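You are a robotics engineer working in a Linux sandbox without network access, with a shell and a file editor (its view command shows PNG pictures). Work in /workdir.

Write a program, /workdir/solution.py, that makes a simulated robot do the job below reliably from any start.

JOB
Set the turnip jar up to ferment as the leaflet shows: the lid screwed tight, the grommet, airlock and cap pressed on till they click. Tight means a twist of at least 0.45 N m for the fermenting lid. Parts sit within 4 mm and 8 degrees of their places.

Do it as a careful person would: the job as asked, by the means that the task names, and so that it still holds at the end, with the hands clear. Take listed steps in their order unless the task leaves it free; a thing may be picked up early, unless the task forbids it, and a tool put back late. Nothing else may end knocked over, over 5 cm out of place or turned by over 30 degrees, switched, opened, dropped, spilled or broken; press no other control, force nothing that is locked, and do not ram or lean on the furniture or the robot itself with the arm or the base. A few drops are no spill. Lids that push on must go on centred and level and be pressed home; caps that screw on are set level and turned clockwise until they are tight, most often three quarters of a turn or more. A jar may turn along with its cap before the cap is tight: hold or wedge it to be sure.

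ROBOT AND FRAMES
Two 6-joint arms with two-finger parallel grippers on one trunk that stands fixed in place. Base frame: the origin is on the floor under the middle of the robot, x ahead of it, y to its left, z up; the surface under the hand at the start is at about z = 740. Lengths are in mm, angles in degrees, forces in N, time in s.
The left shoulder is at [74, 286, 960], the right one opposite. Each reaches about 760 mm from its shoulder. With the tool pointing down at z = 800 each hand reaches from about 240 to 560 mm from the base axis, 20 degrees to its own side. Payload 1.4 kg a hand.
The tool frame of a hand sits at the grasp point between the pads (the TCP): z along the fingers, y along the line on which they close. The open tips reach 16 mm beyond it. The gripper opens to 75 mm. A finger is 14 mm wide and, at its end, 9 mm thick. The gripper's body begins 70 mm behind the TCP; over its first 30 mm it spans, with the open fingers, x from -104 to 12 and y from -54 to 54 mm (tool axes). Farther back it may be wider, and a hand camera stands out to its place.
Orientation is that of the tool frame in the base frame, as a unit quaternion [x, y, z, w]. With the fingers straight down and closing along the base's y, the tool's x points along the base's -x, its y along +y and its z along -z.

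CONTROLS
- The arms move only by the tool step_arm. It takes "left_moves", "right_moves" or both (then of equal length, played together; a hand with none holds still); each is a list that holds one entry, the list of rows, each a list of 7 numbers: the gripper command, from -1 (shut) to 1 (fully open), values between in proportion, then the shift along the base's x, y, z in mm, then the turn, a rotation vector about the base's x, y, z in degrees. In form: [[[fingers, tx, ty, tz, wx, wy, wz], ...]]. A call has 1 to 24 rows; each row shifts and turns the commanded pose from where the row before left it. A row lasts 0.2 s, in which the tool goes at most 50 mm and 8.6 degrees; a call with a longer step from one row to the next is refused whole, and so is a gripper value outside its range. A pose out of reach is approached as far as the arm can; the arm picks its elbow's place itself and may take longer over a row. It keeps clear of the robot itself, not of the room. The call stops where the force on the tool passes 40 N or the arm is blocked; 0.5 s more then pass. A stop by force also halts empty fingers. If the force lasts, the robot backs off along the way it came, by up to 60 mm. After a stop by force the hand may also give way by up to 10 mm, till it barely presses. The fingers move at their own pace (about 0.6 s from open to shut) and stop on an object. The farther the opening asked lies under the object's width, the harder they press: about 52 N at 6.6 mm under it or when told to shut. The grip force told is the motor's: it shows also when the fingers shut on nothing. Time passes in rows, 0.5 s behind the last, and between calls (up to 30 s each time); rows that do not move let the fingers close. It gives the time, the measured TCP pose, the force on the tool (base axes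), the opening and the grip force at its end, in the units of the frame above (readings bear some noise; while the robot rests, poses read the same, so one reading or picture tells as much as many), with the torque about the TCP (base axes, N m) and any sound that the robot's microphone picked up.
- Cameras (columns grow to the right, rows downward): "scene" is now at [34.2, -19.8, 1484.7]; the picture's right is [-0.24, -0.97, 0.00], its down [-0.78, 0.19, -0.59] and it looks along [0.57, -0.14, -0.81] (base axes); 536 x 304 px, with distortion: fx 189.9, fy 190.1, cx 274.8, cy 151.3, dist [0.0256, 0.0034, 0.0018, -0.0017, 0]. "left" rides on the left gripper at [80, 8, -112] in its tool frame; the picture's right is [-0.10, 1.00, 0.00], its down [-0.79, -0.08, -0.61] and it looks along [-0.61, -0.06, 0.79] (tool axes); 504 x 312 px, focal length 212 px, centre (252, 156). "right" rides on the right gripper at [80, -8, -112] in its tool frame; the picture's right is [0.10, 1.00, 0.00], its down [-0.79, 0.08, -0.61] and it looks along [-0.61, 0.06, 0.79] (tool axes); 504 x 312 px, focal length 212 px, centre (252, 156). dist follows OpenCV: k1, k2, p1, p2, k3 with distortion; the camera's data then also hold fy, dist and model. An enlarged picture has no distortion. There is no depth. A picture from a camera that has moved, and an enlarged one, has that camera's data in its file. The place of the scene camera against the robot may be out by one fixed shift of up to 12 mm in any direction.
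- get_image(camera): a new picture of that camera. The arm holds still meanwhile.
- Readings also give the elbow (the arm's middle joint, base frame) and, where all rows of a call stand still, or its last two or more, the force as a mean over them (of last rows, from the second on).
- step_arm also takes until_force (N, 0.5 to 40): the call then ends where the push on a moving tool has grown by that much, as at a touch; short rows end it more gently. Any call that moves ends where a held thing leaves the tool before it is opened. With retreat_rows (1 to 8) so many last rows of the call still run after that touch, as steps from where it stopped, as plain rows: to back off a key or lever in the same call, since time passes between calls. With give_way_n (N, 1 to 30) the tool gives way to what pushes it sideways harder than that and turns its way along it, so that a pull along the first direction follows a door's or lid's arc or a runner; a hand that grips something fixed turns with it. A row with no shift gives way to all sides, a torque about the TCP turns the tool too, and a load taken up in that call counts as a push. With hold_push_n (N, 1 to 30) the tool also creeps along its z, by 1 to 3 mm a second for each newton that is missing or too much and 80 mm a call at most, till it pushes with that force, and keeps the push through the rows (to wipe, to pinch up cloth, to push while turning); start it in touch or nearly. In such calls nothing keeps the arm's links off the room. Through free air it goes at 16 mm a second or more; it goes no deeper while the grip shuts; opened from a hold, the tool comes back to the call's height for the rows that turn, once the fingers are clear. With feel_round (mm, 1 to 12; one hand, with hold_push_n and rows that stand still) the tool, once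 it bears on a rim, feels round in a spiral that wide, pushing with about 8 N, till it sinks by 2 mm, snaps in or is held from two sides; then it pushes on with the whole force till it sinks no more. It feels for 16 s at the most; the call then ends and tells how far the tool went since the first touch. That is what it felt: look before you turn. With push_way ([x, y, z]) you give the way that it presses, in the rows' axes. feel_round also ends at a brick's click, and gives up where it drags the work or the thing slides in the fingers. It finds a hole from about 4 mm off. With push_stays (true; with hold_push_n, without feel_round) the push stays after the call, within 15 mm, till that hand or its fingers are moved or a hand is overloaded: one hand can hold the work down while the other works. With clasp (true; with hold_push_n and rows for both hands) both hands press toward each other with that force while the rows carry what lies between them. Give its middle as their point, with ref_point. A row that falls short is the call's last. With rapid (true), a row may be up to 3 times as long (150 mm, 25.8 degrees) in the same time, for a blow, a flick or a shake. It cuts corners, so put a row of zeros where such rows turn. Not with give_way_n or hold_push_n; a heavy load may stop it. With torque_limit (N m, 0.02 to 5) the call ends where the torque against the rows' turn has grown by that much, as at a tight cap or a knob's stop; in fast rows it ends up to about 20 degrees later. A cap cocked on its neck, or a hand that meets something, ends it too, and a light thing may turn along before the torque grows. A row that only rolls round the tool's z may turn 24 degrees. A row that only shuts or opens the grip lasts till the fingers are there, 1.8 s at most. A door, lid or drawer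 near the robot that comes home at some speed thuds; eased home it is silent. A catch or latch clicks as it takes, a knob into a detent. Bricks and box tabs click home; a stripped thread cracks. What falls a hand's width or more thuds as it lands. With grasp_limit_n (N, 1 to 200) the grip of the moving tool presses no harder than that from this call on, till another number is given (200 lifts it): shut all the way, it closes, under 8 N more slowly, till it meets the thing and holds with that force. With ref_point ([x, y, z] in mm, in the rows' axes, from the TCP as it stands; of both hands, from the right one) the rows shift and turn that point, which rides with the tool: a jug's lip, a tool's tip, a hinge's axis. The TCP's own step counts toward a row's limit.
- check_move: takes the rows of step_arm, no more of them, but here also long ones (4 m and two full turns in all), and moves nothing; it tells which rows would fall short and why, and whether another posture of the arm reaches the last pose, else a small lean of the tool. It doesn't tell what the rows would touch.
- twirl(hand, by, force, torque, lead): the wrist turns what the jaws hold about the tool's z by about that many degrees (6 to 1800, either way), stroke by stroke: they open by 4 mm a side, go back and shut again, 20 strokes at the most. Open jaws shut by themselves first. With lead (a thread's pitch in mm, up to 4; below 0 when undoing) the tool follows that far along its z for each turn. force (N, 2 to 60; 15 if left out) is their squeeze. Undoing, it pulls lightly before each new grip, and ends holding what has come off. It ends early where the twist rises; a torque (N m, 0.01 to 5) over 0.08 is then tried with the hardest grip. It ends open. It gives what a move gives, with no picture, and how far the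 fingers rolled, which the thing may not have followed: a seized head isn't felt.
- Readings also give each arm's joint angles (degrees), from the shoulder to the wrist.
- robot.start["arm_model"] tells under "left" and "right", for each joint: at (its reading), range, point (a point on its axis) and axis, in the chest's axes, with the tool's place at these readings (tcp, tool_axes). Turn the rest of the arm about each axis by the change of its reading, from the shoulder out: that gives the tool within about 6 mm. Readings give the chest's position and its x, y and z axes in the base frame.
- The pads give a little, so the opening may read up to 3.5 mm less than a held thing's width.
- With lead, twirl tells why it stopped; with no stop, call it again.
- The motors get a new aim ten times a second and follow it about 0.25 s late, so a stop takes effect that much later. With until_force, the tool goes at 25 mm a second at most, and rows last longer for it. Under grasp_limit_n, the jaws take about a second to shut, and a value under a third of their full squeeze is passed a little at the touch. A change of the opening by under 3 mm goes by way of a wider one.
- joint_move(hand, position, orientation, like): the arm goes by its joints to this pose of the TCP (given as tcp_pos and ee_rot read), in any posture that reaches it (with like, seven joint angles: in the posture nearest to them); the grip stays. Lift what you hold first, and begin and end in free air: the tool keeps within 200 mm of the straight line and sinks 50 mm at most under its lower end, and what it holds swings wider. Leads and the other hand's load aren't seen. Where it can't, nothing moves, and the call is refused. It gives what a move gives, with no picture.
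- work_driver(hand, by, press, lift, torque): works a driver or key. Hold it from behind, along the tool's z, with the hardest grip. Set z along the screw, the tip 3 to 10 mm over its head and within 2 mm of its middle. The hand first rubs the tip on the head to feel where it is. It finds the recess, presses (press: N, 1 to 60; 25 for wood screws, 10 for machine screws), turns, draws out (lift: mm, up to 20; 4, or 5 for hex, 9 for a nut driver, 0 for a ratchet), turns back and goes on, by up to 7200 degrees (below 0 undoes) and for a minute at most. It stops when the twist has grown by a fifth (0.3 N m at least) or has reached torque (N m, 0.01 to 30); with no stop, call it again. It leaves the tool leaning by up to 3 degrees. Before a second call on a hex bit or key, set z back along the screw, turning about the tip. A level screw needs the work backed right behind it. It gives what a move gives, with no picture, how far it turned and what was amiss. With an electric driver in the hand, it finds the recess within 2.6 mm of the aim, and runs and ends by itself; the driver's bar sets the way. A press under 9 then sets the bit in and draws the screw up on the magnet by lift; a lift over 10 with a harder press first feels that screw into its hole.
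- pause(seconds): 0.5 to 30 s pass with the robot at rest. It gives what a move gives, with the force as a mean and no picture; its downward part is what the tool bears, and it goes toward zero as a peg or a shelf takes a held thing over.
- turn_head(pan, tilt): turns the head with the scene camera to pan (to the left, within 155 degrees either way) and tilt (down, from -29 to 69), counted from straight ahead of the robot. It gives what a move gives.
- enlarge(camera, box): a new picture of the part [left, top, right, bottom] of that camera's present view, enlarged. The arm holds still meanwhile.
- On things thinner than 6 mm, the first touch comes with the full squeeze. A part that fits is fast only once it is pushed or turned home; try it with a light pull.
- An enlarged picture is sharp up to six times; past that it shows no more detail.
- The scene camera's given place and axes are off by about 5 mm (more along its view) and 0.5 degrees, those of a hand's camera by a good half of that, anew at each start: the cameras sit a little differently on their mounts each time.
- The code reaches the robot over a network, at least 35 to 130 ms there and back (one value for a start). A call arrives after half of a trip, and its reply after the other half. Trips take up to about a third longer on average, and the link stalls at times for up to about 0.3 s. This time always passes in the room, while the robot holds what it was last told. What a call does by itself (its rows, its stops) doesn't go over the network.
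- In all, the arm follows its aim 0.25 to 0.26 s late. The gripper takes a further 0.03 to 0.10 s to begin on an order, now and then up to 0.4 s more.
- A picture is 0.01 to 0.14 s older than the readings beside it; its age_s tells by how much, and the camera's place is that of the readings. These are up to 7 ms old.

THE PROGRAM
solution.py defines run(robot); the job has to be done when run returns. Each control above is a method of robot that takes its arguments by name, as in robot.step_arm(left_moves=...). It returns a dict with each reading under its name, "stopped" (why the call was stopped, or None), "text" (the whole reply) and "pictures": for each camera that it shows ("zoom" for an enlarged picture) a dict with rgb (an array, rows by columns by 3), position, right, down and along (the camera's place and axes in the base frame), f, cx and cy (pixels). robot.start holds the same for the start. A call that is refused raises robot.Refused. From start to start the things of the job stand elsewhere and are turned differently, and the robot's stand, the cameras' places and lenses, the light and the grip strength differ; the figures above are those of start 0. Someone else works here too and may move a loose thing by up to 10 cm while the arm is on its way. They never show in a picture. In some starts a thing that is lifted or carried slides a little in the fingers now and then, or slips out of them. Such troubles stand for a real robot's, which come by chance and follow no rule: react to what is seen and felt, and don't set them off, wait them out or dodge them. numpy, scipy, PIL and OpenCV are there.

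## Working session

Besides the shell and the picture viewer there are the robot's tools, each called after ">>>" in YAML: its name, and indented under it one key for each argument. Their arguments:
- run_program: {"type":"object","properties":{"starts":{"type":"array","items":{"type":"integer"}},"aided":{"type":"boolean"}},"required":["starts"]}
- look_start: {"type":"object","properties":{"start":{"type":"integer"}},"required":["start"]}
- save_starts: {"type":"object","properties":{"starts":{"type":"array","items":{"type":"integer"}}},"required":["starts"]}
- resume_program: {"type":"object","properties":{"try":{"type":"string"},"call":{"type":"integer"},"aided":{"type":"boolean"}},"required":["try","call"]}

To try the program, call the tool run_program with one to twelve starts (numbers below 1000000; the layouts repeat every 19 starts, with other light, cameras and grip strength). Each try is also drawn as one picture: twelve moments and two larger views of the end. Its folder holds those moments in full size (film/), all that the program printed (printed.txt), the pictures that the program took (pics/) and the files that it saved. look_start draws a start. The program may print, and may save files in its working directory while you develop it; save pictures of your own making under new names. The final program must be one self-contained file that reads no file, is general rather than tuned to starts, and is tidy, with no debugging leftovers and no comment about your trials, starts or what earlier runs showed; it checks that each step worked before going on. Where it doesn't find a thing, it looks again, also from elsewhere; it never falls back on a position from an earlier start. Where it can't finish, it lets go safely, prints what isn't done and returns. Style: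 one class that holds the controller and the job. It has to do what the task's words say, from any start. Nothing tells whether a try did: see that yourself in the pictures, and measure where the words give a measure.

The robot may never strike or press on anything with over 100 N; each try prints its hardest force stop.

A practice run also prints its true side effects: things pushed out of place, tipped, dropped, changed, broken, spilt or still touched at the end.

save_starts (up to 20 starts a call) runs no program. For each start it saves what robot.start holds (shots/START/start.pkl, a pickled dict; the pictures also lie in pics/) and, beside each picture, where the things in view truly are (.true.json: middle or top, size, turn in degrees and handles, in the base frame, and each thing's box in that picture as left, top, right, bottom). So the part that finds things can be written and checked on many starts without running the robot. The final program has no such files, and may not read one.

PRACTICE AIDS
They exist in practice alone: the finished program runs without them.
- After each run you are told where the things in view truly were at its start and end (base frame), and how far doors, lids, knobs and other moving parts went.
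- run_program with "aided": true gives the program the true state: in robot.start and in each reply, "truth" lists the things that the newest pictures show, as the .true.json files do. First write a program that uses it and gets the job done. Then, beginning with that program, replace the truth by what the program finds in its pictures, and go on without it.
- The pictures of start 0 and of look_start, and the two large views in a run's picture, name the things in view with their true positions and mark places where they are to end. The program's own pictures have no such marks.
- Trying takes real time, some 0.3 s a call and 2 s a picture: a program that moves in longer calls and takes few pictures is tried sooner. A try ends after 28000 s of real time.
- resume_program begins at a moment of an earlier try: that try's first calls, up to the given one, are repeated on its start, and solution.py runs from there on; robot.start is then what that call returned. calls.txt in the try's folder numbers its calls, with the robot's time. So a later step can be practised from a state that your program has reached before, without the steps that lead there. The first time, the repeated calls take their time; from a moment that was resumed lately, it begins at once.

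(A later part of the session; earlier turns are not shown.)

```bash
cd /workdir && cat src/50_job.py
```

```text
# ---------------------------------------------------------------- the controller and the job

class Fermenter:
    """Sets the turnip jar up to ferment. A step that goes wrong raises RuntimeError and is tried again."""

    def __init__(self, robot):
        self.robot, self.now = robot, dict(robot.start)
        self.arms = {hand: Data(aim=self.joints(hand), gap=75.0, friction=FRICTION, load=None, parked=False,
                                way_out=UP) for hand in SIDES}
        self.cameras = {name: Data(error=NO_ERROR, shift=np.zeros(3), colour=None, lens=None,
                                   home=self.joints(name) if name in SIDES else None) for name in (*SIDES, 'scene')}
        self.sightings, self.things, self.fitted, self.boards, self.missed = [], [], [], [], []
        self.jar = self.handle = self.leaflet = self.edge = self.rack = self.placed = None
        self.calibrated, self.centred, self.handle_seen, self.tight = [], False, False, False
        self.to_run_down, self.snaps, self.clicks, self.tried = THREAD, 0, 0, []

    # ------------------------------------------------------------ readings and motion

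    def call(self, control, **arguments):
        reply = getattr(self.robot, control)(**arguments)
        self.now.update(reply)
        heard = str(reply.get('heard') or '')
        self.snaps += heard.count('snap') + heard.count('click')
        self.clicks += heard.count('snap') + heard.count('click') - heard.count('pop')
        return reply

    def reading(self, hand):
        return np.array(self.now[hand + '_tcp_pos']), Rotation.from_quat(self.now[hand + '_ee_rot']).as_matrix()

    def joints(self, hand):
        """The joint angles, reckoned from the tool's reading, which is finer than their own."""
        read = np.array(self.now[hand + '_joint angles'])[[0, 1, 3, 4, 5, 6]]
        reckoned = inverse(hand, *self.reading(hand))
        return reckoned if abs(reckoned - read).max() < 1 else read

    def tool(self, hand):
        """Where the tool truly is."""
        return forward(hand, self.joints(hand), self.cameras[hand].error)

    def gap(self, hand):
        return self.now[hand + '_finger_gap']

    def solve(self, hand, at, axes):
        joints = inverse(hand, at, axes, self.cameras[hand].error)
        if not ((joints > JOINT_LOW + 1) & (joints < JOINT_HIGH - 1)).all():
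            raise RuntimeError(f'the {hand} arm does not reach there')
        return joints

    def steps(self, hand, path):
        """The tool's shift and turn from each of these postures to the next."""
        places = forward(hand, np.vstack([self.arms[hand].aim, path]))
        turns = turn_of(places.axes[1:] @ np.swapaxes(places.axes[:-1], 1, 2))
        return np.hstack([np.diff(places.at, axis=0), turns])

    def barred(self, hand, path):
        """Tells whether the robot would hold an arm back from these postures, to keep it off the other one."""
        rows = [[1.0, *step] for step in self.steps(hand, path).tolist()]
        return 'other arm' in self.call('check_move', **{hand + '_moves': [rows]})['text']

    def play(self, hand, path, gaps=None, bearing=False):
        """Tell an arm these joint angles, one to a row. It may be stopped only if it is meant to bear on something."""
        arm, rows = self.arms[hand], []
        for step, gap in zip(self.steps(hand, path), [arm.gap] * len(path) if gaps is None else gaps):
            count = int(max(norm(step[:3]) / 49, norm(step[3:]) / 8.4)) + 1
            rows += [[float(gap) / 37.5 - 1, *(step / count).tolist()]] * count
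            arm.gap = gap
        for first in range(0, len(rows), 24):
            stopped = self.call('step_arm', **{hand + '_moves': [rows[first:first + 24]]})['stopped']
            if stopped:
                arm.aim = self.joints(hand)
                arm.load = None if 'left the tool' in stopped else arm.load
                if bearing and 'blocked' in stopped:
                    return
                raise RuntimeError(f'the {hand} arm stopped: {stopped}')
        arm.aim = np.array(path[-1])

    def sweep(self, hand, corners, pace=1.0):
        """Move through these postures in free air, softly, each joint told ahead by as much as it sticks."""
        corners = np.vstack([self.arms[hand].aim, corners])
        steps = np.diff(corners, axis=0)
        ways = np.linalg.norm(np.diff(forward(hand, corners).at, axis=0), axis=1)
        rows = np.maximum.reduce([ways / 28, abs(steps).max(1) / 5, abs(steps[:, 1:4].sum(1)) / 5]) / pace + 1e-3
        marks = np.append(0, np.cumsum(rows))
        count = int(np.ceil(marks[-1])) + 2
        speeds = np.minimum(np.minimum(np.arange(count), np.arange(count)[::-1]) + 1, 3)
        times = np.cumsum(speeds) / speeds.sum() * marks[-1]
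        path = np.array([np.interp(times, marks, joint) for joint in corners.T]).T
        ahead = np.clip(np.diff(path, axis=0, prepend=corners[:1]) / 0.04, -1, 1) * self.friction(hand, path)
        self.play(hand, np.vstack([path + ahead, path[-1] + ahead[-1], path[-1]]))
        self.arms[hand].aim = self.joints(hand)

    def friction(self, hand, joints):
        """Half the band (degrees) in which each joint sticks; it is wider the farther the arm reaches."""
        reach = np.linalg.norm(forward(hand, joints).at[..., :2] - [60, 300 * SIDES[hand]], axis=-1, keepdims=True)
        return self.arms[hand].friction * (1 + np.array([0, 0.0016, 0.0006, 0.0006, 0, 0]) * (reach - 480))

    def tremble(self, hand, path, fading=8, strength=1.3):
        """A path with a tremor on it that keeps the joints from sticking, and that fades out at its end."""
        path = np.vstack([path, np.repeat(path[-1:], fading + 1, axis=0)])
        sizes = np.concatenate([np.full(len(path) - fading - 1, strength), np.linspace(strength, 0.7, fading), [0]])
        wave = np.where((np.arange(len(path)) + 1) // 2 % 2, -1.0, 1.0) * sizes
        return path + np.outer(wave, SHAKE * self.friction(hand, path[-1]))

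    def line(self, hand, at, axes, step):
        """Postures along the straight line from the tool's aim to a pose."""
        here = forward(hand, self.arms[hand].aim, self.cameras[hand].error)
        turned = turn_of(axes @ here.axes.T)
        count = int(max(norm(at - here.at), 3 * norm(turned)) / step) + 1
        shares = np.arange(1, count + 1) / count
        return self.solve(hand, here.at + np.outer(shares, at - here.at),
                          np.array([turn(share * turned) @ here.axes for share in shares]))

    def ease(self, hand, at, axes, step=3.5, within=np.inf, free=True):
        """Bring the tool to a pose exactly. In free air the aim is then tied to where the arm came to rest."""
        for _ in range(3):
            self.play(hand, self.tremble(hand, self.line(hand, at, axes, step)))
            if free and self.now[hand + '_force'][2] > 6:
                raise RuntimeError(f'the {hand} hand has met something')
            if free:
                self.arms[hand].aim = self.joints(hand)
            if norm((self.tool(hand).at - at) * [1, 1, 0.5]) < within:
                break

    def slide(self, hand, down):
        """Lower or lift the tool by the shoulder alone. With no tremor, the other joints stick and keep it in line."""
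        here, reach = self.joints(hand), norm(self.tool(hand).at[:2] - [60, 300 * SIDES[hand]])
        way = np.sign(down) * self.friction(hand, here)[1] + np.linspace(0, np.degrees(down / reach), 9)
        self.play(hand, here + np.outer(way, SHOULDER))

    def relax(self, hand):
        """Stop pushing, without pulling: aim the arm at where it is."""
        self.play(hand, np.linspace(self.arms[hand].aim, self.joints(hand), 4)[1:], bearing=True)

    def shift(self, hand, by, pace=1.0):
        """Move the tool straight, by as much of this shift as the arm can."""
        here = forward(hand, self.arms[hand].aim, self.cameras[hand].error)
        path = inverse(hand, here.at + np.outer(np.arange(1, 9) / 8, by), here.axes, self.cameras[hand].error)
        reached = ((path > JOINT_LOW + 1) & (path < JOINT_HIGH - 1)).all(1) & (path[:, 2] > 18)
        if reached[0]:
            self.sweep(hand, path[np.cumprod(reached) > 0], pace)

    def withdraw(self, hand):
        arm = self.arms[hand]
        way, arm.way_out = arm.way_out, UP
        self.shift(hand, 50 * way, 0.35)

    def open(self, hand, gap):
        arm = self.arms[hand]
        if abs(arm.gap - min(gap, 75)) > 0.5:
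            self.play(hand, [arm.aim] * 3, [min(gap, 75)] * 3)
        arm.load = None

    def shut(self, hand, width):
        """Close the fingers gently on something of this width, then with their whole force."""
        arm = self.arms[hand]
        gaps = [*np.arange(arm.gap - 6, max(width - 4, 1), -6), 0, 0, 0]
        self.play(hand, [arm.aim] * len(gaps), gaps)
        if not width - 5 < self.gap(hand) < width + 3:
            raise RuntimeError(f"the fingers shut to {self.gap(hand)} mm, not on {width:.0f}")

    # ------------------------------------------------------------ keeping clear

    def ground(self, points):
        """Height of the table, a board or the gasket's rack under these points."""
        height = np.full(np.shape(points)[:-1], TABLE)
        for board in self.boards:
            height[(abs((points - board.at) @ board.axes)[..., :2] < [130, 120]).all(-1)] = TABLE + BOARD
        if self.rack is not None:
            height[np.linalg.norm((points - self.rack)[..., :2], axis=-1) < 47] = TABLE + 2 * BOARD
        return height

    def furniture(self):
        """All that stands still: the robot's stand, the table, the boards and the leaflet."""
        found = [block((0, 0, 565), (178, 700, 300)), block((500, -760, 900), (700, 130, 600))]
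        found.append(block(((self.edge or 200) + 500, 0, TABLE - 50), (500, 900, 50)))
        found += [block(board.at, (130, 120, BOARD), board.axes) for board in self.boards]
        if self.boards:
            grey = self.boards[1]
            found += [block(grey.at + grey.axes @ [*spot, BOARD], size) for spot, *size in PEGS]
        if self.rack is not None:
            found.append(block([*self.rack[:2], TABLE + BOARD], (47, BOARD)))
        if self.leaflet is not None:
            sheet = self.leaflet.axes @ about(1, LEAFLET_LEAN)
            found.append(block(self.leaflet.at + sheet @ [25, 0, 150], (30, 215, 160), sheet))
        return found

    def obstacles(self, hand, *but):
        """What an arm must keep clear of, but for these things."""
        found = self.furniture() + [block((100, -440 * SIDES[hand], 1200), (240, 195, 340))]
        if not self.arms[OTHER[hand]].parked:
            found += arm_blocks(self.tool(OTHER[hand]))
        for thing in self.things + self.fitted[3:] + [self.jar]:
            if thing is not None and all(thing is not other for other in but):
                found += blocks_of(thing.name, thing)
        if self.handle is not None and all(other != 'handle' for other in but if isinstance(other, str)):
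            found.append(handle_block(self.jar, self.handle))
        return found

    def room(self, hand, postures):
        """For each posture, the least room around the arm and what it holds."""
        arm = self.arms[hand]
        balls = hand_balls(max(arm.gap, self.gap(hand)))
        if arm.load:
            rings = ring_points(arm.load.name, arm.load)[::2]
            balls = np.vstack([balls, np.column_stack([rings, np.ones(len(rings))])])
        return clearances(forward(hand, postures, self.cameras[hand].error), balls, self.obstacles(hand)).min(1)

    def travel(self, hand, goal):
        """Go to a posture by the shortest way that keeps well clear of everything."""
        error, start, loaded = self.cameras[hand].error, self.arms[hand].aim, self.arms[hand].load is not None
        ends = forward(hand, np.array([start, goal]), error)
        if abs(goal - start).max() < 0.5:
            return

        def detours(k):
            inward = -unit((ends.at[k] - [60, 300 * SIDES[hand], 0]) * [1, 1, 0])
            ways = [up * UP + back * inward for up in (40, 90, 150, 220) for back in (0, 60, 130)]
            postures = inverse(hand, ends.at[k] + ways, ends.axes[k], error)
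            return [[]] + [[posture] for posture in postures[np.isfinite(strain(postures))]]

        def shortfall(route):
            postures = np.vstack([np.linspace(a, b, int(abs(b - a).max() / 1.5) + 2) for a, b in zip(route, route[1:])])
            room, at = self.room(hand, postures), forward(hand, postures, error).at
            near_ends = [room[k] - 1 + 0.2 * np.linalg.norm(at - at[k], axis=1) for k in (0, -1)]
            return (np.minimum(np.minimum(*near_ends), 24) - room).max()

        def length(route):
            beyond_table = np.maximum(self.edge + 60 - forward(hand, route).at[1:-1, 0], 0).sum() if loaded else 0
            return np.linalg.norm(np.diff(route, axis=0) * [1, 1, 0.7, 0.5, 0.4, 0.3], axis=1).sum() + beyond_table

        high = [[], *([inverse(hand, [60, 300 * SIDES[hand], 1080] + 330 * level(heading), tool(heading, 35))]
                      for heading in SIDES[hand] * np.array([-45, -15, 15]))]
        routes = [np.array([start, *a, *b, *c, goal]) for a, b, c in itertools.product(detours(0), high, detours(1))]
        routes.sort(key=length)
        tried = []
        for route in routes[:30] + routes[30::4]:
            tried.append((shortfall(route), route))
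            if tried[-1][0] <= 0:
                break
        lack, route = min(tried, key=lambda pair: pair[0])
        if lack > 10:
            raise RuntimeError(f'no clear way for the {hand} arm')
        self.arms[hand].parked = False
        self.sweep(hand, route[1:], 0.8 if loaded else 1.1)

    def park(self, hand):
        side = SIDES[hand]
        if not self.arms[hand].parked:
            self.travel(hand, inverse(hand, np.array([290, 375 * side, 1100]), tool(12 * side, 35)))
            self.arms[hand].parked = True
        if not self.arms[hand].load:
            self.open(hand, 75)

    # ------------------------------------------------------------ looking

    def base_of(self, name):
        camera = self.cameras[name]
        return camera_base(name, camera, self.joints(name) if name in SIDES else None, camera.error)

    def snap(self, name, points=None):
        """A picture, enlarged around these points if any, with its camera given in the frame that it rides on."""
        camera = self.cameras[name]
        if points is None:
            picture = dict(self.call('get_image', camera=name)['pictures'][name])
        else:
            base, size = self.base_of(name), camera.lens.size
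            pixels = project(camera.lens, (points - base.at) @ base.axes).clip(0, size)
            half = size * np.clip((np.ptp(pixels, axis=0) / size).max(), 1 / 6, 1) / 2
            middle = np.clip((pixels.min(0) + pixels.max(0)) / 2, half, size - half)
            box = [float(x) for x in (*(middle - half), *(middle + half))]
< truncated lines 273-452 >
...side in (-1, 1)]
        spots += [(x, y, 0, 130) for y in (-110, 110, -320, 320, -500, 500) for x in (self.edge + 110, 590)]
        for x, y, side, reach in spots:
            wanted, spot = [name for name in self.missing() if name in names], np.array([x, y, TABLE + 15])
            if not wanted:
                return
            try:
                hand = self.vantage(spot, lambda sight: 6 * (1 + sight[:, 2]) + 2 * side * sight[:, 1], (230.0, 290.0))
            except RuntimeError:
                continue
            view = self.look(hand, np.array([spot + reach * level(heading) for heading in range(0, 360, 45)]))
            allowed = self.open_ground(view)
            for name in wanted:
                for seen in find_part(name, view, allowed, self.ground, self.others()):
                    apart = all(norm(seen.at - thing.at) > 20 for thing in self.things)
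                    if name in self.missing() and seen.score > 0.6 and apart:
                        self.things.append(self.new_thing(name, seen))

    def calibrate(self, hand):
        """Learn the arm's friction, where its camera sits, and how far it is from its readings."""
        side, camera, arm = SIDES[hand], self.cameras[hand], self.arms[hand]
        bands = []
        for k, (at, heading, tilt) in enumerate((((400, 320, 980), 0, 15), ((450, 170, 1010), -35, 40))):
            posture = inverse(hand, np.array(at) * [1, side, 1], tool(side * heading, tilt))
            self.travel(hand, posture)
            if k == 0:
                self.find_mount(hand)
            rests = []
            for way in (1, -1):
                self.play(hand, posture + np.outer([1.5, 3, 3.5, 2.7, 1.8, 0.9, 0], way * SHAKE))
                rests.append(self.joints(hand))
            bands.append((rests[0] - rests[1]) * SHAKE / 2 / self.friction(hand, posture))
            self.sight_things(hand, 45.0 if k == 0 else 15.0)
        arm.friction = FRICTION * np.clip((sum(bands) + 1) / 3, 0.7, 1.4)
        self.calibrated.append(hand)

    def find_mount(self, hand):
        camera, views, gaps = self.cameras[hand], [], []
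        self.snap(hand)
        for gap in (0, 75):
            self.open(hand, gap)
            here = self.tool(hand)
            corners = np.array([(0, y, z) for y in (-55, 55) for z in (25, -40)])
            views.append(make_view(self.snap(hand, here.at + corners @ here.axes.T), camera.colour))
            gaps.append(self.gap(hand))
        shift, agreeing = camera_shift(views, gaps)
        if agreeing > 50:
            camera.shift = camera.shift + shift
        self.snap(hand)

    def sight_things(self, hand, reach):
        """Look at the things that are in view, the plainest first, and adjust the cameras by each."""
        plain = ['gasket', 'follower', 'cap', 'weight', 'jar', 'lid', 'cup', 'grommet', 'bell']
        for thing in sorted(self.things + [self.jar], key=lambda thing: plain.index(thing.name)):
            if norm(thing.at - self.tool(hand).at) > 450 or self.shows(hand, ring_points(thing.name, thing)) < 0.85:
                continue
            view = self.look(hand, around(thing.name, thing, reach + 8))
            if thing is self.jar:
                seen = find_jar(view, thing, reach, 0.15 * reach, 30.0)
            else:
                guess = search(thing.name, thing, view, reach + 5)[0]
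                seen = fit(thing.name, guess, view, self.others(thing), 0.1 * reach + 4, 12.0, 30.0)
            if seen.score > 0.62 and seen.seen > 0.6:
                self.note(hand, view, seen, thing)
                adjust(self.cameras, self.sightings)
                reach = max(0.6 * reach, 12.0)

    def inspect(self, hand, thing, anew=True):
        """A close look at a loose part. Returns it as it truly lies."""
        name, others = thing.name, self.others(thing)
        view = self.look(hand, around(name, thing, 18.0 if anew else 6.0))
        guesses = [search(name, thing, view, 20.0)[0] if anew else thing]
        if anew:
            guesses += resting_guesses(name, view.eye, guesses[0].at, float(self.ground(thing.at)))
        seen = best_fit(name, guesses, view, others, 5.0 if anew else 3.0, 6.0, 0.09)
        seen = fit(name, seen, view, others, 1.5, 10.0, 10.0)
        if seen.score < 0.55 or seen.seen < 0.3:
            self.forget(thing)
            self.missed.append(thing.at)
            raise RuntimeError(f'the {name} is not where it was seen')
        sure = thing.sure and abs(seen.axis @ thing.axis) > 0.8 and norm(seen.at - thing.at) < 15
        if name == 'bell':
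            closed_end = thing.axis if sure else closed_end_of(seen, view)
            if closed_end is not None:
                seen.axis, sure = seen.axis * np.sign(seen.axis @ closed_end), True
        if norm(seen.at - thing.at) > 8 or angle(seen.axis, thing.axis) > 25:
            self.forget(thing)
            thing = self.new_thing(name, seen)
            self.things.append(thing)
        if anew:
            self.note(hand, view, seen, thing)
            adjust(self.cameras, self.sightings)
            base, last = self.base_of(hand), self.sightings[-1]
            seen = pose(base.at + base.axes @ last.at, base.axes @ last.axis)
        thing.at, thing.axis, thing.sure = seen.at, seen.axis, sure or name != 'bell'
        if thing.doubt < 1 and abs(thing.at[2] - thing.height) < 4:
            sight = thing.at - view.eye
            thing.at = thing.at + 0.6 * sight * (thing.height - thing.at[2]) / min(sight[2], -60)
        if thing.upright and angle(thing.axis, UP) < 4:
            thing.axis = UP
        return thing

    def forget(self, thing):
        self.things = [other for other in self.things if other is not thing]

    def load_pose(self, hand):
        here, load = self.tool(hand), self.arms[hand].load
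        return pose(here.at + here.axes @ load.at, here.axes @ load.axis)

    def check_load(self, hand):
        """See how the part now sits in the fingers."""
        load, here, guess = self.arms[hand].load, self.tool(hand), self.load_pose(hand)
        if self.gap(hand) < load.hold.width - 6:
            raise RuntimeError(f'the {load.name} has slipped out')
        view, others = self.look(hand, around(load.name, guess, 8.0)), self.others(load)
        play = here.axes @ np.diag(np.square([4.0, 0.7, 4.0])) @ here.axes.T
        seen = fit(load.name, guess, view, others, 3.0, 8.0, play)
        if seen.score < 0.7:
            pad = here.at + here.axes @ PAD
            for pivot in (turn(degrees * here.axes[:, 1]) for degrees in (0, -15, 15, -35, 35)):
                start = pose(pad + pivot @ (guess.at - pad), pivot @ guess.axis)
                start.at += here.axes @ ((search(load.name, start, view, 10.0)[0].at - start.at) @ here.axes * [1, 0, 1])
                other = fit(load.name, start, view, others, 4.0, 10.0, play)
                seen = other if other.evidence > seen.evidence + 0.06 else seen
        if seen.score < 0.55:
            raise RuntimeError(f'the {load.name} is not to be seen in the fingers')
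        load.at, load.axis = (seen.at - here.at) @ here.axes, seen.axis @ here.axes

    # ------------------------------------------------------------ planning grips

    def grips(self, name, at, but=None, fitting=False):
        """Cost of each way to hold a part at a pose (by hand, hold and tilt), and the best heading for it."""
        part, ways = PARTS[name], holds(name)
        costs = np.full((2, len(ways), len(TILTS), len(HEADINGS)), np.inf)
        tilts, headings = np.meshgrid(TILTS, HEADINGS, indexing='ij')
        for (h, hand), (k, hold) in itertools.product(enumerate(SIDES), enumerate(ways)):
            error = self.cameras[hand].error
            place, axes = grip_on(at, hold, headings, tilts)
            usable = (axes[..., 2, 2] < (0.05 if fitting else -0.25)) & (abs(axes[..., 2, 1]) < 0.4)
            usable &= (abs(tilts) == 90) | (hold.roll == 0)
            place, axes = place[usable], axes[usable]
            if not len(place):
                continue
            rise = rise_over(name, at, hold) + 8
            if fitting:
                rise = max(part.meet + 14 - part.stop, rise * (part.tips > 0) + 8)
            postures = inverse(hand, place, axes, error)
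            cost = (strain(postures) + strain(inverse(hand, place + rise * UP, axes, error))) / 2
            cost += 8 * axes[:, 2, 1] ** 2 + 3 * (fitting and hold.level != ways[0].level) + (hold.roll != 0)
            for tried in self.tried:
                if tried.hand == hand and norm(tried.at - at.at) < 15:
                    cost += 3 * ramp(degrees_apart(axes, tried.axes), 40, 10)
            reached = np.isfinite(cost)
            if reached.any():
                cost[reached] += self.crowding(hand, postures[reached], min(hold.width + 16, 75), but, on_jar(at))
            costs[h, k][usable] = cost
        if fitting:
            costs += ((((TILTS - 30) / 25) ** 2).clip(0, 4) + 8 * ((TILTS > part.tilt) | (TILTS < -10)))[:, None]
        return Data(cost=costs.min(-1), heading=HEADINGS[costs.argmin(-1)], all=costs)

    def crowding(self, hand, postures, gap, but, at_jar):
        """The cost of how little room the hand has in these grips. Its tips may just touch the ground."""
        place, balls = forward(hand, postures, self.cameras[hand].error), hand_balls(gap)
        room = clearances(place, balls, self.obstacles(hand, but))
        if at_jar:
            return lack_of(room[:, 16:].min(1))
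        tips = place.at[:, None] + balls[:4, :3] @ np.swapaxes(place.axes, 1, 2)
        nearby = self.ground(tips[:, :, None] + [15 * level(heading) for heading in range(0, 360, 60)])
        at_edge = (nearby > tips[..., 2:] - 1).any(1).mean(1)
        room[:, :4] = 2 * room[:, :4] + 13
        room[:, 16:] -= 7
        room[:, 35:38] += 4
        return lack_of(room.min(1)) + 8 * at_edge

    def free_spots(self, name, but):
        """Some flat, open places at which a part can be put down."""
        radius = max(SHAPES[name].radius, SHAPES[name].height / 2)
        grid = np.array([(x, y, 0) for x in np.arange(self.edge + radius + 22, 600, 12.0) for y in range(-420, 421, 12)])
        heights = self.ground(grid[:, None] + [(radius + 16) * level(heading) for heading in range(0, 360, 30)])
        grid[:, 2] = heights.max(1)
        raised = [each for each in self.obstacles('left', but) if len(each.half) == 2 or each.half[0] < 100]
        room = distance_to(raised, grid + 10 * UP) - radius
        good = (np.ptp(heights, axis=1) < 1) & (room > 18)
        grid, room = grid[good], room[good]
        wishes = [(self.edge + 50, 0), (self.edge + 50, 170), (self.edge + 50, -170), (420, 290), (420, -290), (460, 0)]
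        best = {int(np.argmin(np.linalg.norm(grid[:, :2] - wish, axis=1) + 3 * np.maximum(60 - room, 0))) for wish in wishes}
        return [grid[k] for k in sorted(best)]

    def stopovers(self, name, but):
        """Ways to put a part down so as to grip it anew: the pose to let go in, and the costs of both grips."""
        found, lean = [], PARTS[name].lean
        for spot, (tilt, height) in itertools.product(self.free_spots(name, but), rest_poses(name)):
            lying = 0 < tilt < 180
            for heading in range(0, 360, 45) if lying else [0]:
                rest = pose(spot + height * UP, about(2, heading) @ about(1, tilt) @ UP)
                again = self.grips(name, rest, but)
                risk = 6.0 if (name, tilt == 0) in (('cup', True), ('cap', False)) else 1.0 * (tilt > 0)
                found.append(Data(at=rest, put=again, again=again, risk=risk))
                if lying:
                    leans = [(heading, tilt + 18)] * (name == 'grommet' and tilt == 90)
                else:
                    leans = [(way, lean) for way in range(0, 360, 90) if tilt == 0 and lean]
                for way, leaning in leans:
                    loose = pose(spot, about(2, way) @ about(1, leaning) @ UP)
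                    loose.at[2] += spot[2] - ring_points(name, loose)[:, 2].min()
                    found.append(Data(at=loose, put=self.grips(name, loose, but), again=again, risk=risk + 2))
        return found

    def choose(self, name, costs, but=None, regrip=False):
        """Of the grips that have these costs, the best for taking a part to the jar, by way of stopovers if need be."""
        seat = self.seat(name)
        seat.at = seat.at + PARTS[name].stop * UP
        there = self.grips(name, seat, but, fitting=True)
        onward, stopovers = [there.cost], []
        if regrip or (costs + there.cost).min() > 6.5:
            stopovers = self.stopovers(name, but)
            for _ in range(3):
                least = np.min(onward, axis=0)
                onward = [there.cost] + [7 + stop.risk + stop.put.cost + (stop.again.cost + least).min()
                                         for stop in stopovers]
        total = costs + np.array(onward)
        total[0] += 50 * regrip
        if not np.isfinite(total.min()):
            raise RuntimeError(f'no way to bring the {name} to the jar')
        goal, *grip = np.unravel_index(total.argmin(), total.shape)
        grip, stop = tuple(grip), stopovers[goal - 1] if goal else Data(at=seat, put=there)
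        hold, tilt = holds(name)[grip[1]], TILTS[grip[2]]
        return Data(grip=grip, hand=list(SIDES)[grip[0]], hold=hold, tilt=tilt, stopover=stop.at if goal else None,
                    cost=total.min(), axes_there=grip_on(stop.at, hold, stop.put.heading[grip], tilt)[1])

    def plan(self, thing, near=None):
        """How to grip a loose part; a hand that is near it already is preferred as it stands."""
        costs = self.grips(thing.name, thing, thing).all
        for k, hold in enumerate(holds(thing.name) if near else ()):
            apart = degrees_apart(grip_on(thing, hold, *np.meshgrid(HEADINGS, TILTS))[1], self.tool(near).axes)
            costs[list(SIDES).index(near), k] += np.minimum(apart / 40, 1.0) ** 2 - 1.5
        plan = self.choose(thing.name, costs.min(-1), thing)
        plan.axes = grip_on(thing, plan.hold, HEADINGS[costs[plan.grip].argmin()], plan.tilt)[1]
        return plan

    def plan_onward(self, hand):
        """Where to take the part that a hand holds. It is gripped anew if it sits badly or has failed to go on."""
        load, ways = self.arms[hand].load, holds(self.arms[hand].load.name)
        misses = [norm((tool_at(load, hold, np.eye(3)))) + 99 * (hold.roll != load.hold.roll) for hold in ways]
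        k = int(np.argmin(misses))
        axis = (tool(0, TILTS) @ about(2, ways[k].roll))[:, 2]
        off = np.degrees(np.arccos(np.clip(axis @ load.axis, -1, 1)))
        costs = np.full((2, len(ways), len(TILTS)), np.inf)
        costs[list(SIDES).index(hand), k] = np.where(off < off.min() + 6, off / 3, np.inf)
        off_centre = norm(np.cross(PAD - load.at, load.axis)) > 5.5 and load.name == 'weight'
        return self.choose(load.name, costs, regrip=off_centre or load.tries > 1)
```

```bash
cd /workdir && sed -n 280,368p src/52_job.py
```

```text
        for more in (0, 1, 2, 3):
            self.poise(hand, at + 4 * UP, axes, 1.5)
            self.slide(hand, self.height_over(hand, at) - 1)
            posture = self.joints(hand)
            lead = SHOULDER * self.friction(hand, posture)
            paths = [self.pushing(hand, [posture] * 2, [force] * 2) + lead for force in np.arange(part.press + more) + 1]
            paths += [self.tremble(hand, self.pushing(hand, [posture] * 6, [force] * 6), 3, 1.1)
                      for force in (0.5, 0.0, 0.0, -0.5)]
            for path in paths:
                if self.snaps == snaps:
                    self.play(hand, path, bearing=True)
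            self.relax(hand)
            if self.snaps > snaps:
                return
            self.slide(hand, -8.0)

    def insert(self, hand, axes):
        """Put the part that a hand holds in its place, let go of it, and see that it sits there."""
        load = self.arms[hand].load
        name, part = load.name, PARTS[load.name]
        lower = 14 * (len(self.fitted) - 1) if name == 'weight' else 0
        meet, stop = part.meet - lower, part.stop - lower
        load.tries += 1
        self.tried.append(Data(hand=hand, at=self.seat(name).at + part.stop * UP, axes=axes))
        self.placed = Data(name=name, meet=meet, snaps=self.snaps, looks=0)
        at, axes = self.bring_over(hand, axes, meet)
        if name == 'bell':
            stop = max(stop, self.fitted[6].at[2] + SHAPES['cup'].height / 2 + TIP + 7 - (at + axes @ PAD)[2])
            self.poise(hand, at + (meet - 1) * UP, axes, 1.5)
        elif not self.enter(hand, at, axes, meet) and name != 'gasket':
            raise RuntimeError(f'the {name} does not go in')
        load.fixed = True
        if name == 'weight':
            at[:2] += (self.jar.at - self.seat(name).at)[:2]
        if part.tips:
            stop = self.height_over(hand, at)
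        elif part.press:
            self.play(hand, self.tremble(hand, self.line(hand, at + stop * UP, axes, 2.5), 5))
            self.lean(hand, at + stop * UP, axes, 0.0, part.press)
        elif name == 'bell':
            self.slide(hand, self.height_over(hand, at) - stop)
        else:
            self.ease(hand, at + stop * UP, axes, 2.5, within=1.2)
        self.relax(hand)
        self.open(hand, load.hold.width + (3.5 if name == 'weight' else 14))
        if name == 'weight':
            self.open(hand, load.hold.width - 18)
        if part.tips and self.snaps == self.placed.snaps:
            self.press_home(hand, name, axes, max(stop, 1.0))
        self.shift(hand, (meet - stop + 35) * UP, 0.3)
        self.confirm(hand)

    def sight_placed(self, hand):
        """See where the part that was let go over the jar has come to lie."""
        name, meet, seat = self.placed.name, self.placed.meet, self.seat(self.placed.name)
        margin = 45.0 if self.placed.looks else 12.0
        view = self.look(hand, np.vstack([around(name, seat, margin), around(name, pose(seat.at + meet * UP), 4.0)]))
        self.refit(view, self.under(name), [(name, seat)])
        seat, others = self.seat(name), self.others()
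        seat.at = seat.at + (name == 'lid') * PARTS[name].stop * UP
        seen, high = (fit(name, pose(seat.at + up * UP), view, others, 7.0, 6.0, (5.0, 5.0, 8.0))
                      for up in (0, 0.75 * meet))
        seen = high if high.score > max(seen.score + 0.1, 0.65) else seen
        if seen.score < 0.6:
            start, leans = search(name, seat, view, margin)[0], (15, 90) if SHAPES[name].radius < 20 else (15,)
            starts = [pose(start.at, turn(lean * level(way)) @ UP) for lean in leans for way in range(0, 360, 60)]
            other = best_fit(name, [start, *starts], view, others, 7.0, 8.0, enough=0.85)
            seen = other if other.score > 0.68 else seen
        self.placed.looks += 1
        return seen, seat

    def confirm(self, hand):
        """Count the part that was put on as fitted if it has clicked or, if it has no click, is seen in its place."""
        placed, (seen, seat) = self.placed, self.sight_placed(hand)
        name, part, off = placed.name, PARTS[placed.name], seen.at - seat.at
        if not (part.tips and self.snaps > placed.snaps):
            if seen.score < 0.55 or seen.seen < 0.2:
                self.placed = placed if placed.looks < 3 else None
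                raise RuntimeError(f'the {name} is not to be seen in its place')
            if part.tips or not -9 < off[2] < part.play[0] or norm(off[:2]) > 14 or angle(seen.axis, UP) > part.play[1]:
                self.placed = None
                self.things.append(self.new_thing(name, seen))
                raise RuntimeError(f'the {name} has not gone home')
        self.fitted.append(Data(name=name, at=seen.at if name == 'follower' else seat.at, axis=UP))
        self.tried, self.placed = [], None

    def centre_follower(self):
        """The follower slides about in the jar: take it by its stem and bring it to the middle."""
        follower = self.fitted[0]
```

```bash
cd /workdir && grep -n "PARTS" -A22 src/40_arm.py | sed -n 1,60p; cat src/95_dev.py; cat tmp/xp.py; cat tmp/xlib.py; cat build.sh
```

```text
220:PARTS = {
221-    'follower': handling(12.0, (37.0, 28.0), meet=52.0, lean=45.0, press=1.0, play=(8.0, 12.0)),
222-    'weight': handling(54.0, (8.5,), meet=45.0, lean=45.0, stop=36.0, play=(9.0, 13.0)),
223-    'gasket': handling(10.0, (9.0,), meet=7.5, lean=65.0, press=4.0, aside=40.0, play=(3.2, 3.2)),
224-    'lid': handling(52.0, (29.5,), meet=16.0, lean=45.0, stop=6.4, press=4.0, play=(3.5, 5.0)),
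225-    'grommet': handling(26.0, (22.0, 14.0), meet=10.5, lean=12.0, press=13.0, tips=8.0, ends=True),
226-    'cup': handling(36.0, (40.0,), meet=19.0, lean=0.0, press=7.0, tilt=70.0, tips=27.0),
227-    'bell': handling(21.0, (30.0, 17.0), meet=39.0, lean=15.0, stop=16.0, tilt=95.0, play=(5.0, 8.0), ends=True),
228-    'cap': handling(42.0, (8.5,), meet=9.0, lean=45.0, press=9.0, tips=16.0, ends=True),
229-}
230-TILTS = np.arange(-180.0, 180.0, 5.0)
231-HEADINGS = np.arange(-180.0, 180.0, 10.0)
232-
233-
234-def holds(name):
235-    """The ways to hold a part: the pads' level over its middle, their offset from its axis, and the tool's roll."""
236:    part, height = PARTS[name], SHAPES[name].height
237-    found = [Data(level=level - height / 2, aside=side * part.aside, roll=0.0, width=part.width)
238-             for level in part.levels for side in ((-1, 1) if part.aside else (0,))]
239-    return found + [Data(level=0.0, aside=0.0, roll=90.0, width=height)] * part.ends
240-
241-
242-def tool_at(at, hold, axes):
243-    """Place of the tool that holds a part so, with these axes."""
244-    return at.at + hold.level * at.axis + hold.aside * axes[..., 1] - axes @ PAD
245-
246-
247-def grip_on(at, hold, heading, tilt):
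248-    """Place and axes of the tool that holds a part so; heading and tilt count from the part's axis."""
249-    axes = frame(at.axis) @ tool(heading, tilt) @ about(2, hold.roll)
250-    return tool_at(at, hold, axes), axes
251-
252-
253-def degrees_apart(axes, other):
254-    return np.degrees(np.arccos(np.clip(((axes * other).sum((-1, -2)) - 1) / 2, -1, 1)))
255-
256-
257-def on_jar(at):
258-    return at.at[2] > TABLE + 90


# ================================================================ DEV HARNESS (not in final)
import pickle, time, traceback, zlib, base64, builtins
np.set_printoptions(precision=1, suppress=True, linewidth=200)
LOG, VIEWS, TROUBLES = [], [], []
DEV = Data(bot=None, n=0, t0=time.process_time(), last=None, out=None, fits=[])
def short(t): return t['name'].split()[0] if 'board' in t['name'] else t['name'].split()[-1]
def true_of(name, at):
    c = [t for t in (DEV.bot.now.get('truth') or []) if short(t) == name]
    if not c: return None
    t = min(c, key=lambda t: norm(at - t['centre']))
    return Data(at=np.array(t['centre']) + (21.5 * level(t['yaw']) if name == 'jar' else 0), tilt=t['tilt'], yaw=t['yaw'])
def say(*a): builtins.print(f"[{DEV.n}]", *a, file=DEV.out, flush=True)
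def print(*a):
    say('>>', *a); TROUBLES.append(f"{DEV.n}:" + ' '.join(map(str, a)).replace('Trouble: ', '').replace('the ', '')[:60])
def versus(name, at):
    t = true_of(name, at.at)
    return f'{at.at} T{angle(at.axis, UP):.1f}' + (f' err{at.at - t.at} T{t.tilt} y{t.yaw:.0f}' if t else '')
def wrap_method(name, after, before=None):
    old = getattr(Fermenter, name)
    def new(self, *a, **k):
        if before: before(self, *a, **k)
        try:
            r = old(self, *a, **k)
        except Exception as e:
            if not getattr(e, 'told', 0):
                e.told = 1; say('RAISE', name, repr(e)[:150], sc())
                if not isinstance(e, RuntimeError): say(traceback.format_exc()[-700:])
            raise
        after(self, r, *a, **k); return r
    setattr(Fermenter, name, new)
def a_call(self, r, control, **k):
    DEV.n += 1
    slim = dict(r, pictures={c: {a: b for a, b in p.items() if a != 'rgb'} for c, p in r.get('pictures', {}).items()})
    LOG.append((control, k, slim))
    if r.get('stopped'): say('STOPPED', r['stopped'][:150])
    if r.get('heard'): say('HEARD', r['heard'], r.get('left_force' if 'left_moves' in k else 'right_force'))
wrap_method('call', a_call)
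def a_look(self, v, name, *a, **k):
    v.n = DEV.n; DEV.fits = []
    VIEWS.append(dict(n=DEV.n, camera=name, eye=v.eye, axes=v.axes, colour=self.cameras[name].colour, hidden=zlib.compress(np.uint8(v.hidden).tobytes()), fits=[]))
wrap_method('look', a_look)
_fit = fit
def fit(names, start, view, others=(), *a, **k):
    r = _fit(names, start, view, others, *a, **k); DEV.last = (names, r, view, others); DEV.fits.append(r)
    if VIEWS and getattr(view, 'n', -1) == VIEWS[-1]['n']:
        VIEWS[-1]['fits'].append((names, pose(start.at, start.axis), [(n, pose(o.at, o.axis)) for n, o in others], a, r))
    return r
_hollow = hollowness
def hollowness(bell, view, end):
    r = _hollow(bell, view, end); say('hollow %.2f' % r, 'end', end, 'at %.0f' % angle(view.eye - bell.at, end)); return r
def sc(f=None): f = f or (DEV.last and DEV.last[1]); return 'sc%.2f/%.2f' % (f.score, f.seen) if f else ''
def yaws(self): return [(short(x), x['centre'][2], x['yaw']) for x in self.now.get('truth') or [] if short(x) in ('lid', 'jar')]
def checkpoint(self, *a):
    state = {k: v for k, v in vars(self).items() if k not in ('robot', 'now')}
    pickle.dump(state, open(f'state_{DEV.n:03d}.pkl', 'wb'))
    say('--- step', len(self.fitted), (ORDER + ['end'])[len(self.fitted)], '%.0fs' % self.now['time_s'], 'cpu%.0f' % (time.process_time() - DEV.t0))
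def listing(s): return ' '.join(t.name[:3] + ('' if t.axis[2] > .9 else '_T%.0f' % angle(t.axis, UP)) for t in s.things)
wrap_method('step', lambda *a: None, checkpoint)
wrap_method('survey', lambda s, r: say('survey', listing(s), 'jar', s.jar.at, round(s.handle), s.handle_seen))
wrap_method('seek', lambda s, r, n: say('seek', listing(s)))
wrap_method('calibrate', lambda s, r, h: say('calib', h, s.cameras[h].error[:9], s.cameras[h].shift, s.arms[h].friction * 10, len(s.sightings)))
wrap_method('inspect', lambda s, r, h, t, **k: say('inspect', t.name, sc(), versus(t.name, r)))
def a_load(s, r, h):
    l = s.arms[h].load
    say('load', sc(max(DEV.fits, key=lambda f: f.evidence)), 'n%d gap' % len(DEV.fits), s.gap(h), l.at, 'phi%.0f' % heading_of(-l.axis[[2, 0]]), versus(l.name, s.load_pose(h)))
wrap_method('check_load', a_load)
wrap_method('refit', lambda s, r, v, t, *a, **k: say('refit', t.name, sc(), versus(t.name, DEV.last[1]), (t.at - s.jar.at)[:2] if t.name == 'follower' else ''))
wrap_method('sight_jar', lambda s, r, h: say('sight', DEV.last[0], sc(), versus(DEV.last[0], DEV.last[1])))
def hd(axes): return heading_of(-axes[:, 0] + axes[:, 2])
def plan_text(r): return f'{r.hand} L{r.hold.level:.0f} a{r.hold.aside:.0f} r{r.hold.roll:.0f} tilt{r.tilt:.0f} cost{r.cost:.1f} to hd{hd(r.axes_there):.0f} ' + (f'STOPOVER {r.stopover.at} {r.stopover.axis}' if r.stopover else '')
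wrap_method('pick', lambda *a: None, lambda s, t, r: say('pick', t.name, 'hd%.0f' % hd(r.axes), plan_text(r)))
wrap_method('plan_onward', lambda s, r, h: say('onward', plan_text(r)))
wrap_method('vantage', lambda s, r, *a: say('vantage', r, s.tool(r).at))
wrap_method('enter', lambda s, r, h, at, axes, meet: say('enter', r, s.tool(h).at - at, meet))
def a_lean(s, r, h, at, axes, before, force, radius=0.0, rows=4):
    if rows > 1: say('  lean', force, radius or '', s.tool(h).at - at, s.now[h + '_force'], versus(s.arms[h].load.name, s.load_pose(h)))
wrap_method('lean', a_lean)
def stackz(s): return [(short(x)[:3], x['centre'][2], x['tilt']) for x in s.now.get('truth') or [] if short(x) in ('grommet', 'cup', 'cap') and x['centre'][2] > 880]
wrap_method('press_home', lambda s, r, h, name, axes, high: say('press_home', name, 'high%.1f' % high, 'clicks', s.clicks, stackz(s)))
wrap_method('grasp', lambda s, r, h, t, hold, axes, **k: say('grasp', t.name, 'gap', s.gap(h), (s.tool(h).at - tool_at(t, hold, axes)), s.now[h + '_force']))
wrap_method('sight_placed', lambda s, r, h: say('confirm', s.placed.name, sc(r[0]), 'off', r[0].at - r[1].at, versus(s.placed.name, r[0])))
wrap_method('stroke', lambda s, r, h, way, *a: say('stroke', h, 'first%.0f span%.0f tilt%.0f' % (way.first, way.span, way.tilt), 'turned%.0f' % r[0], r[1], yaws(s)))
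wrap_method('plan_hold', lambda s, r: say('hold', {k: (v if k == 'hand' else round(float(v), 1)) for k, v in vars(r).items() if k != 'place'}))
wrap_method('hold_handle', lambda s, r, h: say('handle gap', s.gap(h.hand), yaws(s)))
def a_slide(s, r, h, down):
    l, name = s.arms[h].load, ORDER[len(s.fitted)]; t, c = true_of(name, s.tool(h).at), true_of('cup' if name in ('cap', 'bell') else 'lid', s.tool(h).at)
    T = s.tool(h); here = s.load_pose(h).at if l else T.at + T.axes @ PAD - (SHAPES[name].height / 2 + TIP) * UP
    say('  slide %.1f' % down, name if l else 'tips', here - s.seat(name).at, s.now[h + '_force'], 'true', t.at - c.at if t and c else '')
wrap_method('slide', a_slide)
wrap_method('barred', lambda s, r, *a: r and say('barred'))
wrap_method('attempt', lambda *a: None)
RESUME = None
def run(robot):
    DEV.out = open('dev.txt', 'w')
    DEV.bot = b = Fermenter(robot)
    if RESUME:
        DEV.n = RESUME[0]
        vars(b).update(pickle.loads(zlib.decompress(base64.b64decode(RESUME[1]))))
        for h in SIDES:
            vars(b).setdefault('placed', None)
            b.play(h, b.tremble(h, b.arms[h].aim[None])); off = b.joints(h) - b.arms[h].aim
            if abs(off).max() > 1: say('RESYNC', h, off)
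            b.arms[h].aim = b.joints(h)
    try:
        globals().get('experiment', Fermenter.work)(b)
    except Exception:
        builtins.print(traceback.format_exc()[-900:])
    finally:
        say('END cpu%.0f' % (time.process_time() - DEV.t0))
        builtins.print(' | '.join(TROUBLES)[-400:])
        pickle.dump(dict(log=LOG, views=VIEWS, first=RESUME[0] if RESUME else 0), open('log.pkl', 'wb'))
_poke = Fermenter.poke_in
def poke_in(self, hand, at, axes, meet):
    error = self.cameras[hand].error
    if not getattr(self, 'poked', 0):
      self.poked = 1
      for aside in [r * level(h) for r, h in ((4.0, 0), (4.0, 90), (4.0, 180), (4.0, 270))]:
        say('X poke', aside)
        over = forward(hand, self.solve(hand, at + aside + (meet + 2) * UP, axes) - 0.7 * SHOULDER, error)
        self.ease(hand, over.at, over.axes, 2.0, within=0.9)
        for goal in (2.5, 1.5):
            self.slide(hand, self.height_over(hand, at) - goal)
            if self.height_over(hand, at) < meet - 4.5: return True
        self.slide(hand, -9.0)
    say('X real')
    return _poke(self, hand, at, axes, meet)
Fermenter.poke_in = poke_in

def zs(b): return ' '.join('%s%.0f' % (n[0] + n[2], z) + ('/%d' % t if t > 1 else '') for n, z, t in stackz(b))
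def rep(b, tag, hand=None, at=None):
    say(tag, zs(b), *( (b.tool(hand).at - at, b.now[hand + '_force'], b.now[hand + '_moment']) if hand else ()))
def push(b, hand, at, axes, force, rows=2, wiggle=0.5):
    posture = b.solve(hand, at, axes)
    before, n = zs(b), b.snaps * 2 - b.clicks
    path = b.pushing(hand, [posture] * rows, [force] * rows)
    if rows == 4: path = path + np.outer([wiggle, -wiggle, -wiggle, 0], SHAKE * b.friction(hand, posture))
    b.play(hand, path, bearing=True)
    if zs(b) != before or n != b.snaps * 2 - b.clicks: rep(b, 'F%.0f' % force, hand, at)
def to_mouth(b, name):
    hand = b.fetch(name)
    axes = b.plan_onward(hand).axes_there
    at, axes = b.bring_over(hand, axes, PARTS[name].meet)
    return hand, at, axes
def tips_on(b, hand, name, seat, axes, gap, above):
    top = seat.at + SHAPES[name].height / 2 * UP
    at = top + 7 * UP - axes @ PAD
    b.ease(hand, at + (above + 8) * UP, axes, 2.5)
    b.open(hand, gap)
    b.ease(hand, at + (above + 2) * UP, axes, 2.0, within=1.5)
    b.play(hand, b.tremble(hand, b.line(hand, at, axes, 1.5), 3, 1.1))
    b.arms[hand].load = Data(name=name, at=PAD - 7 * UP @ axes, axis=UP @ axes)
    rep(b, 'tips on ' + name, hand, at)
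    return at
def ramp_up(b, hand, at, axes, top, stop=True):
    s = b.snaps
    for f in range(1, top + 1):
        push(b, hand, at, axes, f)
        if stop and b.snaps > s: break
    say('== down from', f)
    for f in range(f - 3, -1, -3): push(b, hand, at, axes, f)
    b.relax(hand); b.arms[hand].load = None
    b.shift(hand, 25 * UP, 0.3)
    rep(b, 'off')
def set_on(b, name):
    hand, at, axes = to_mouth(b, name)
    b.enter(hand, at, axes, PARTS[name].meet)
    high = b.height_over(hand, at)
    rep(b, 'entered', hand, at)
    b.relax(hand)
    b.open(hand, PARTS[name].width + 14)
    rep(b, 'let go')
    return hand, axes, high
#!/bin/bash
# build.sh | build.sh final | build.sh resume runs/X/state_N.pkl [experiment.py]
cd /workdir; cat src/[0-8]*.py > solution.py
if [ "$1" != final ]; then
  cat src/95_dev.py >> solution.py
  if [ "$1" = resume ]; then
    python - "$2" >> solution.py <<'P'
import sys, zlib, base64, re
print('RESUME =', (int(re.findall(r'state_(\d+)', sys.argv[1])[0]), base64.b64encode(zlib.compress(open(sys.argv[1], 'rb').read())).decode()))
P
    [ -n "$3" ] && cat "$3" >> solution.py
  elif [ -n "$1" ]; then cat "$1" >> solution.py
  fi
fi
python -c "import ast;ast.parse(open('solution.py').read())"; wc -l solution.py
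```

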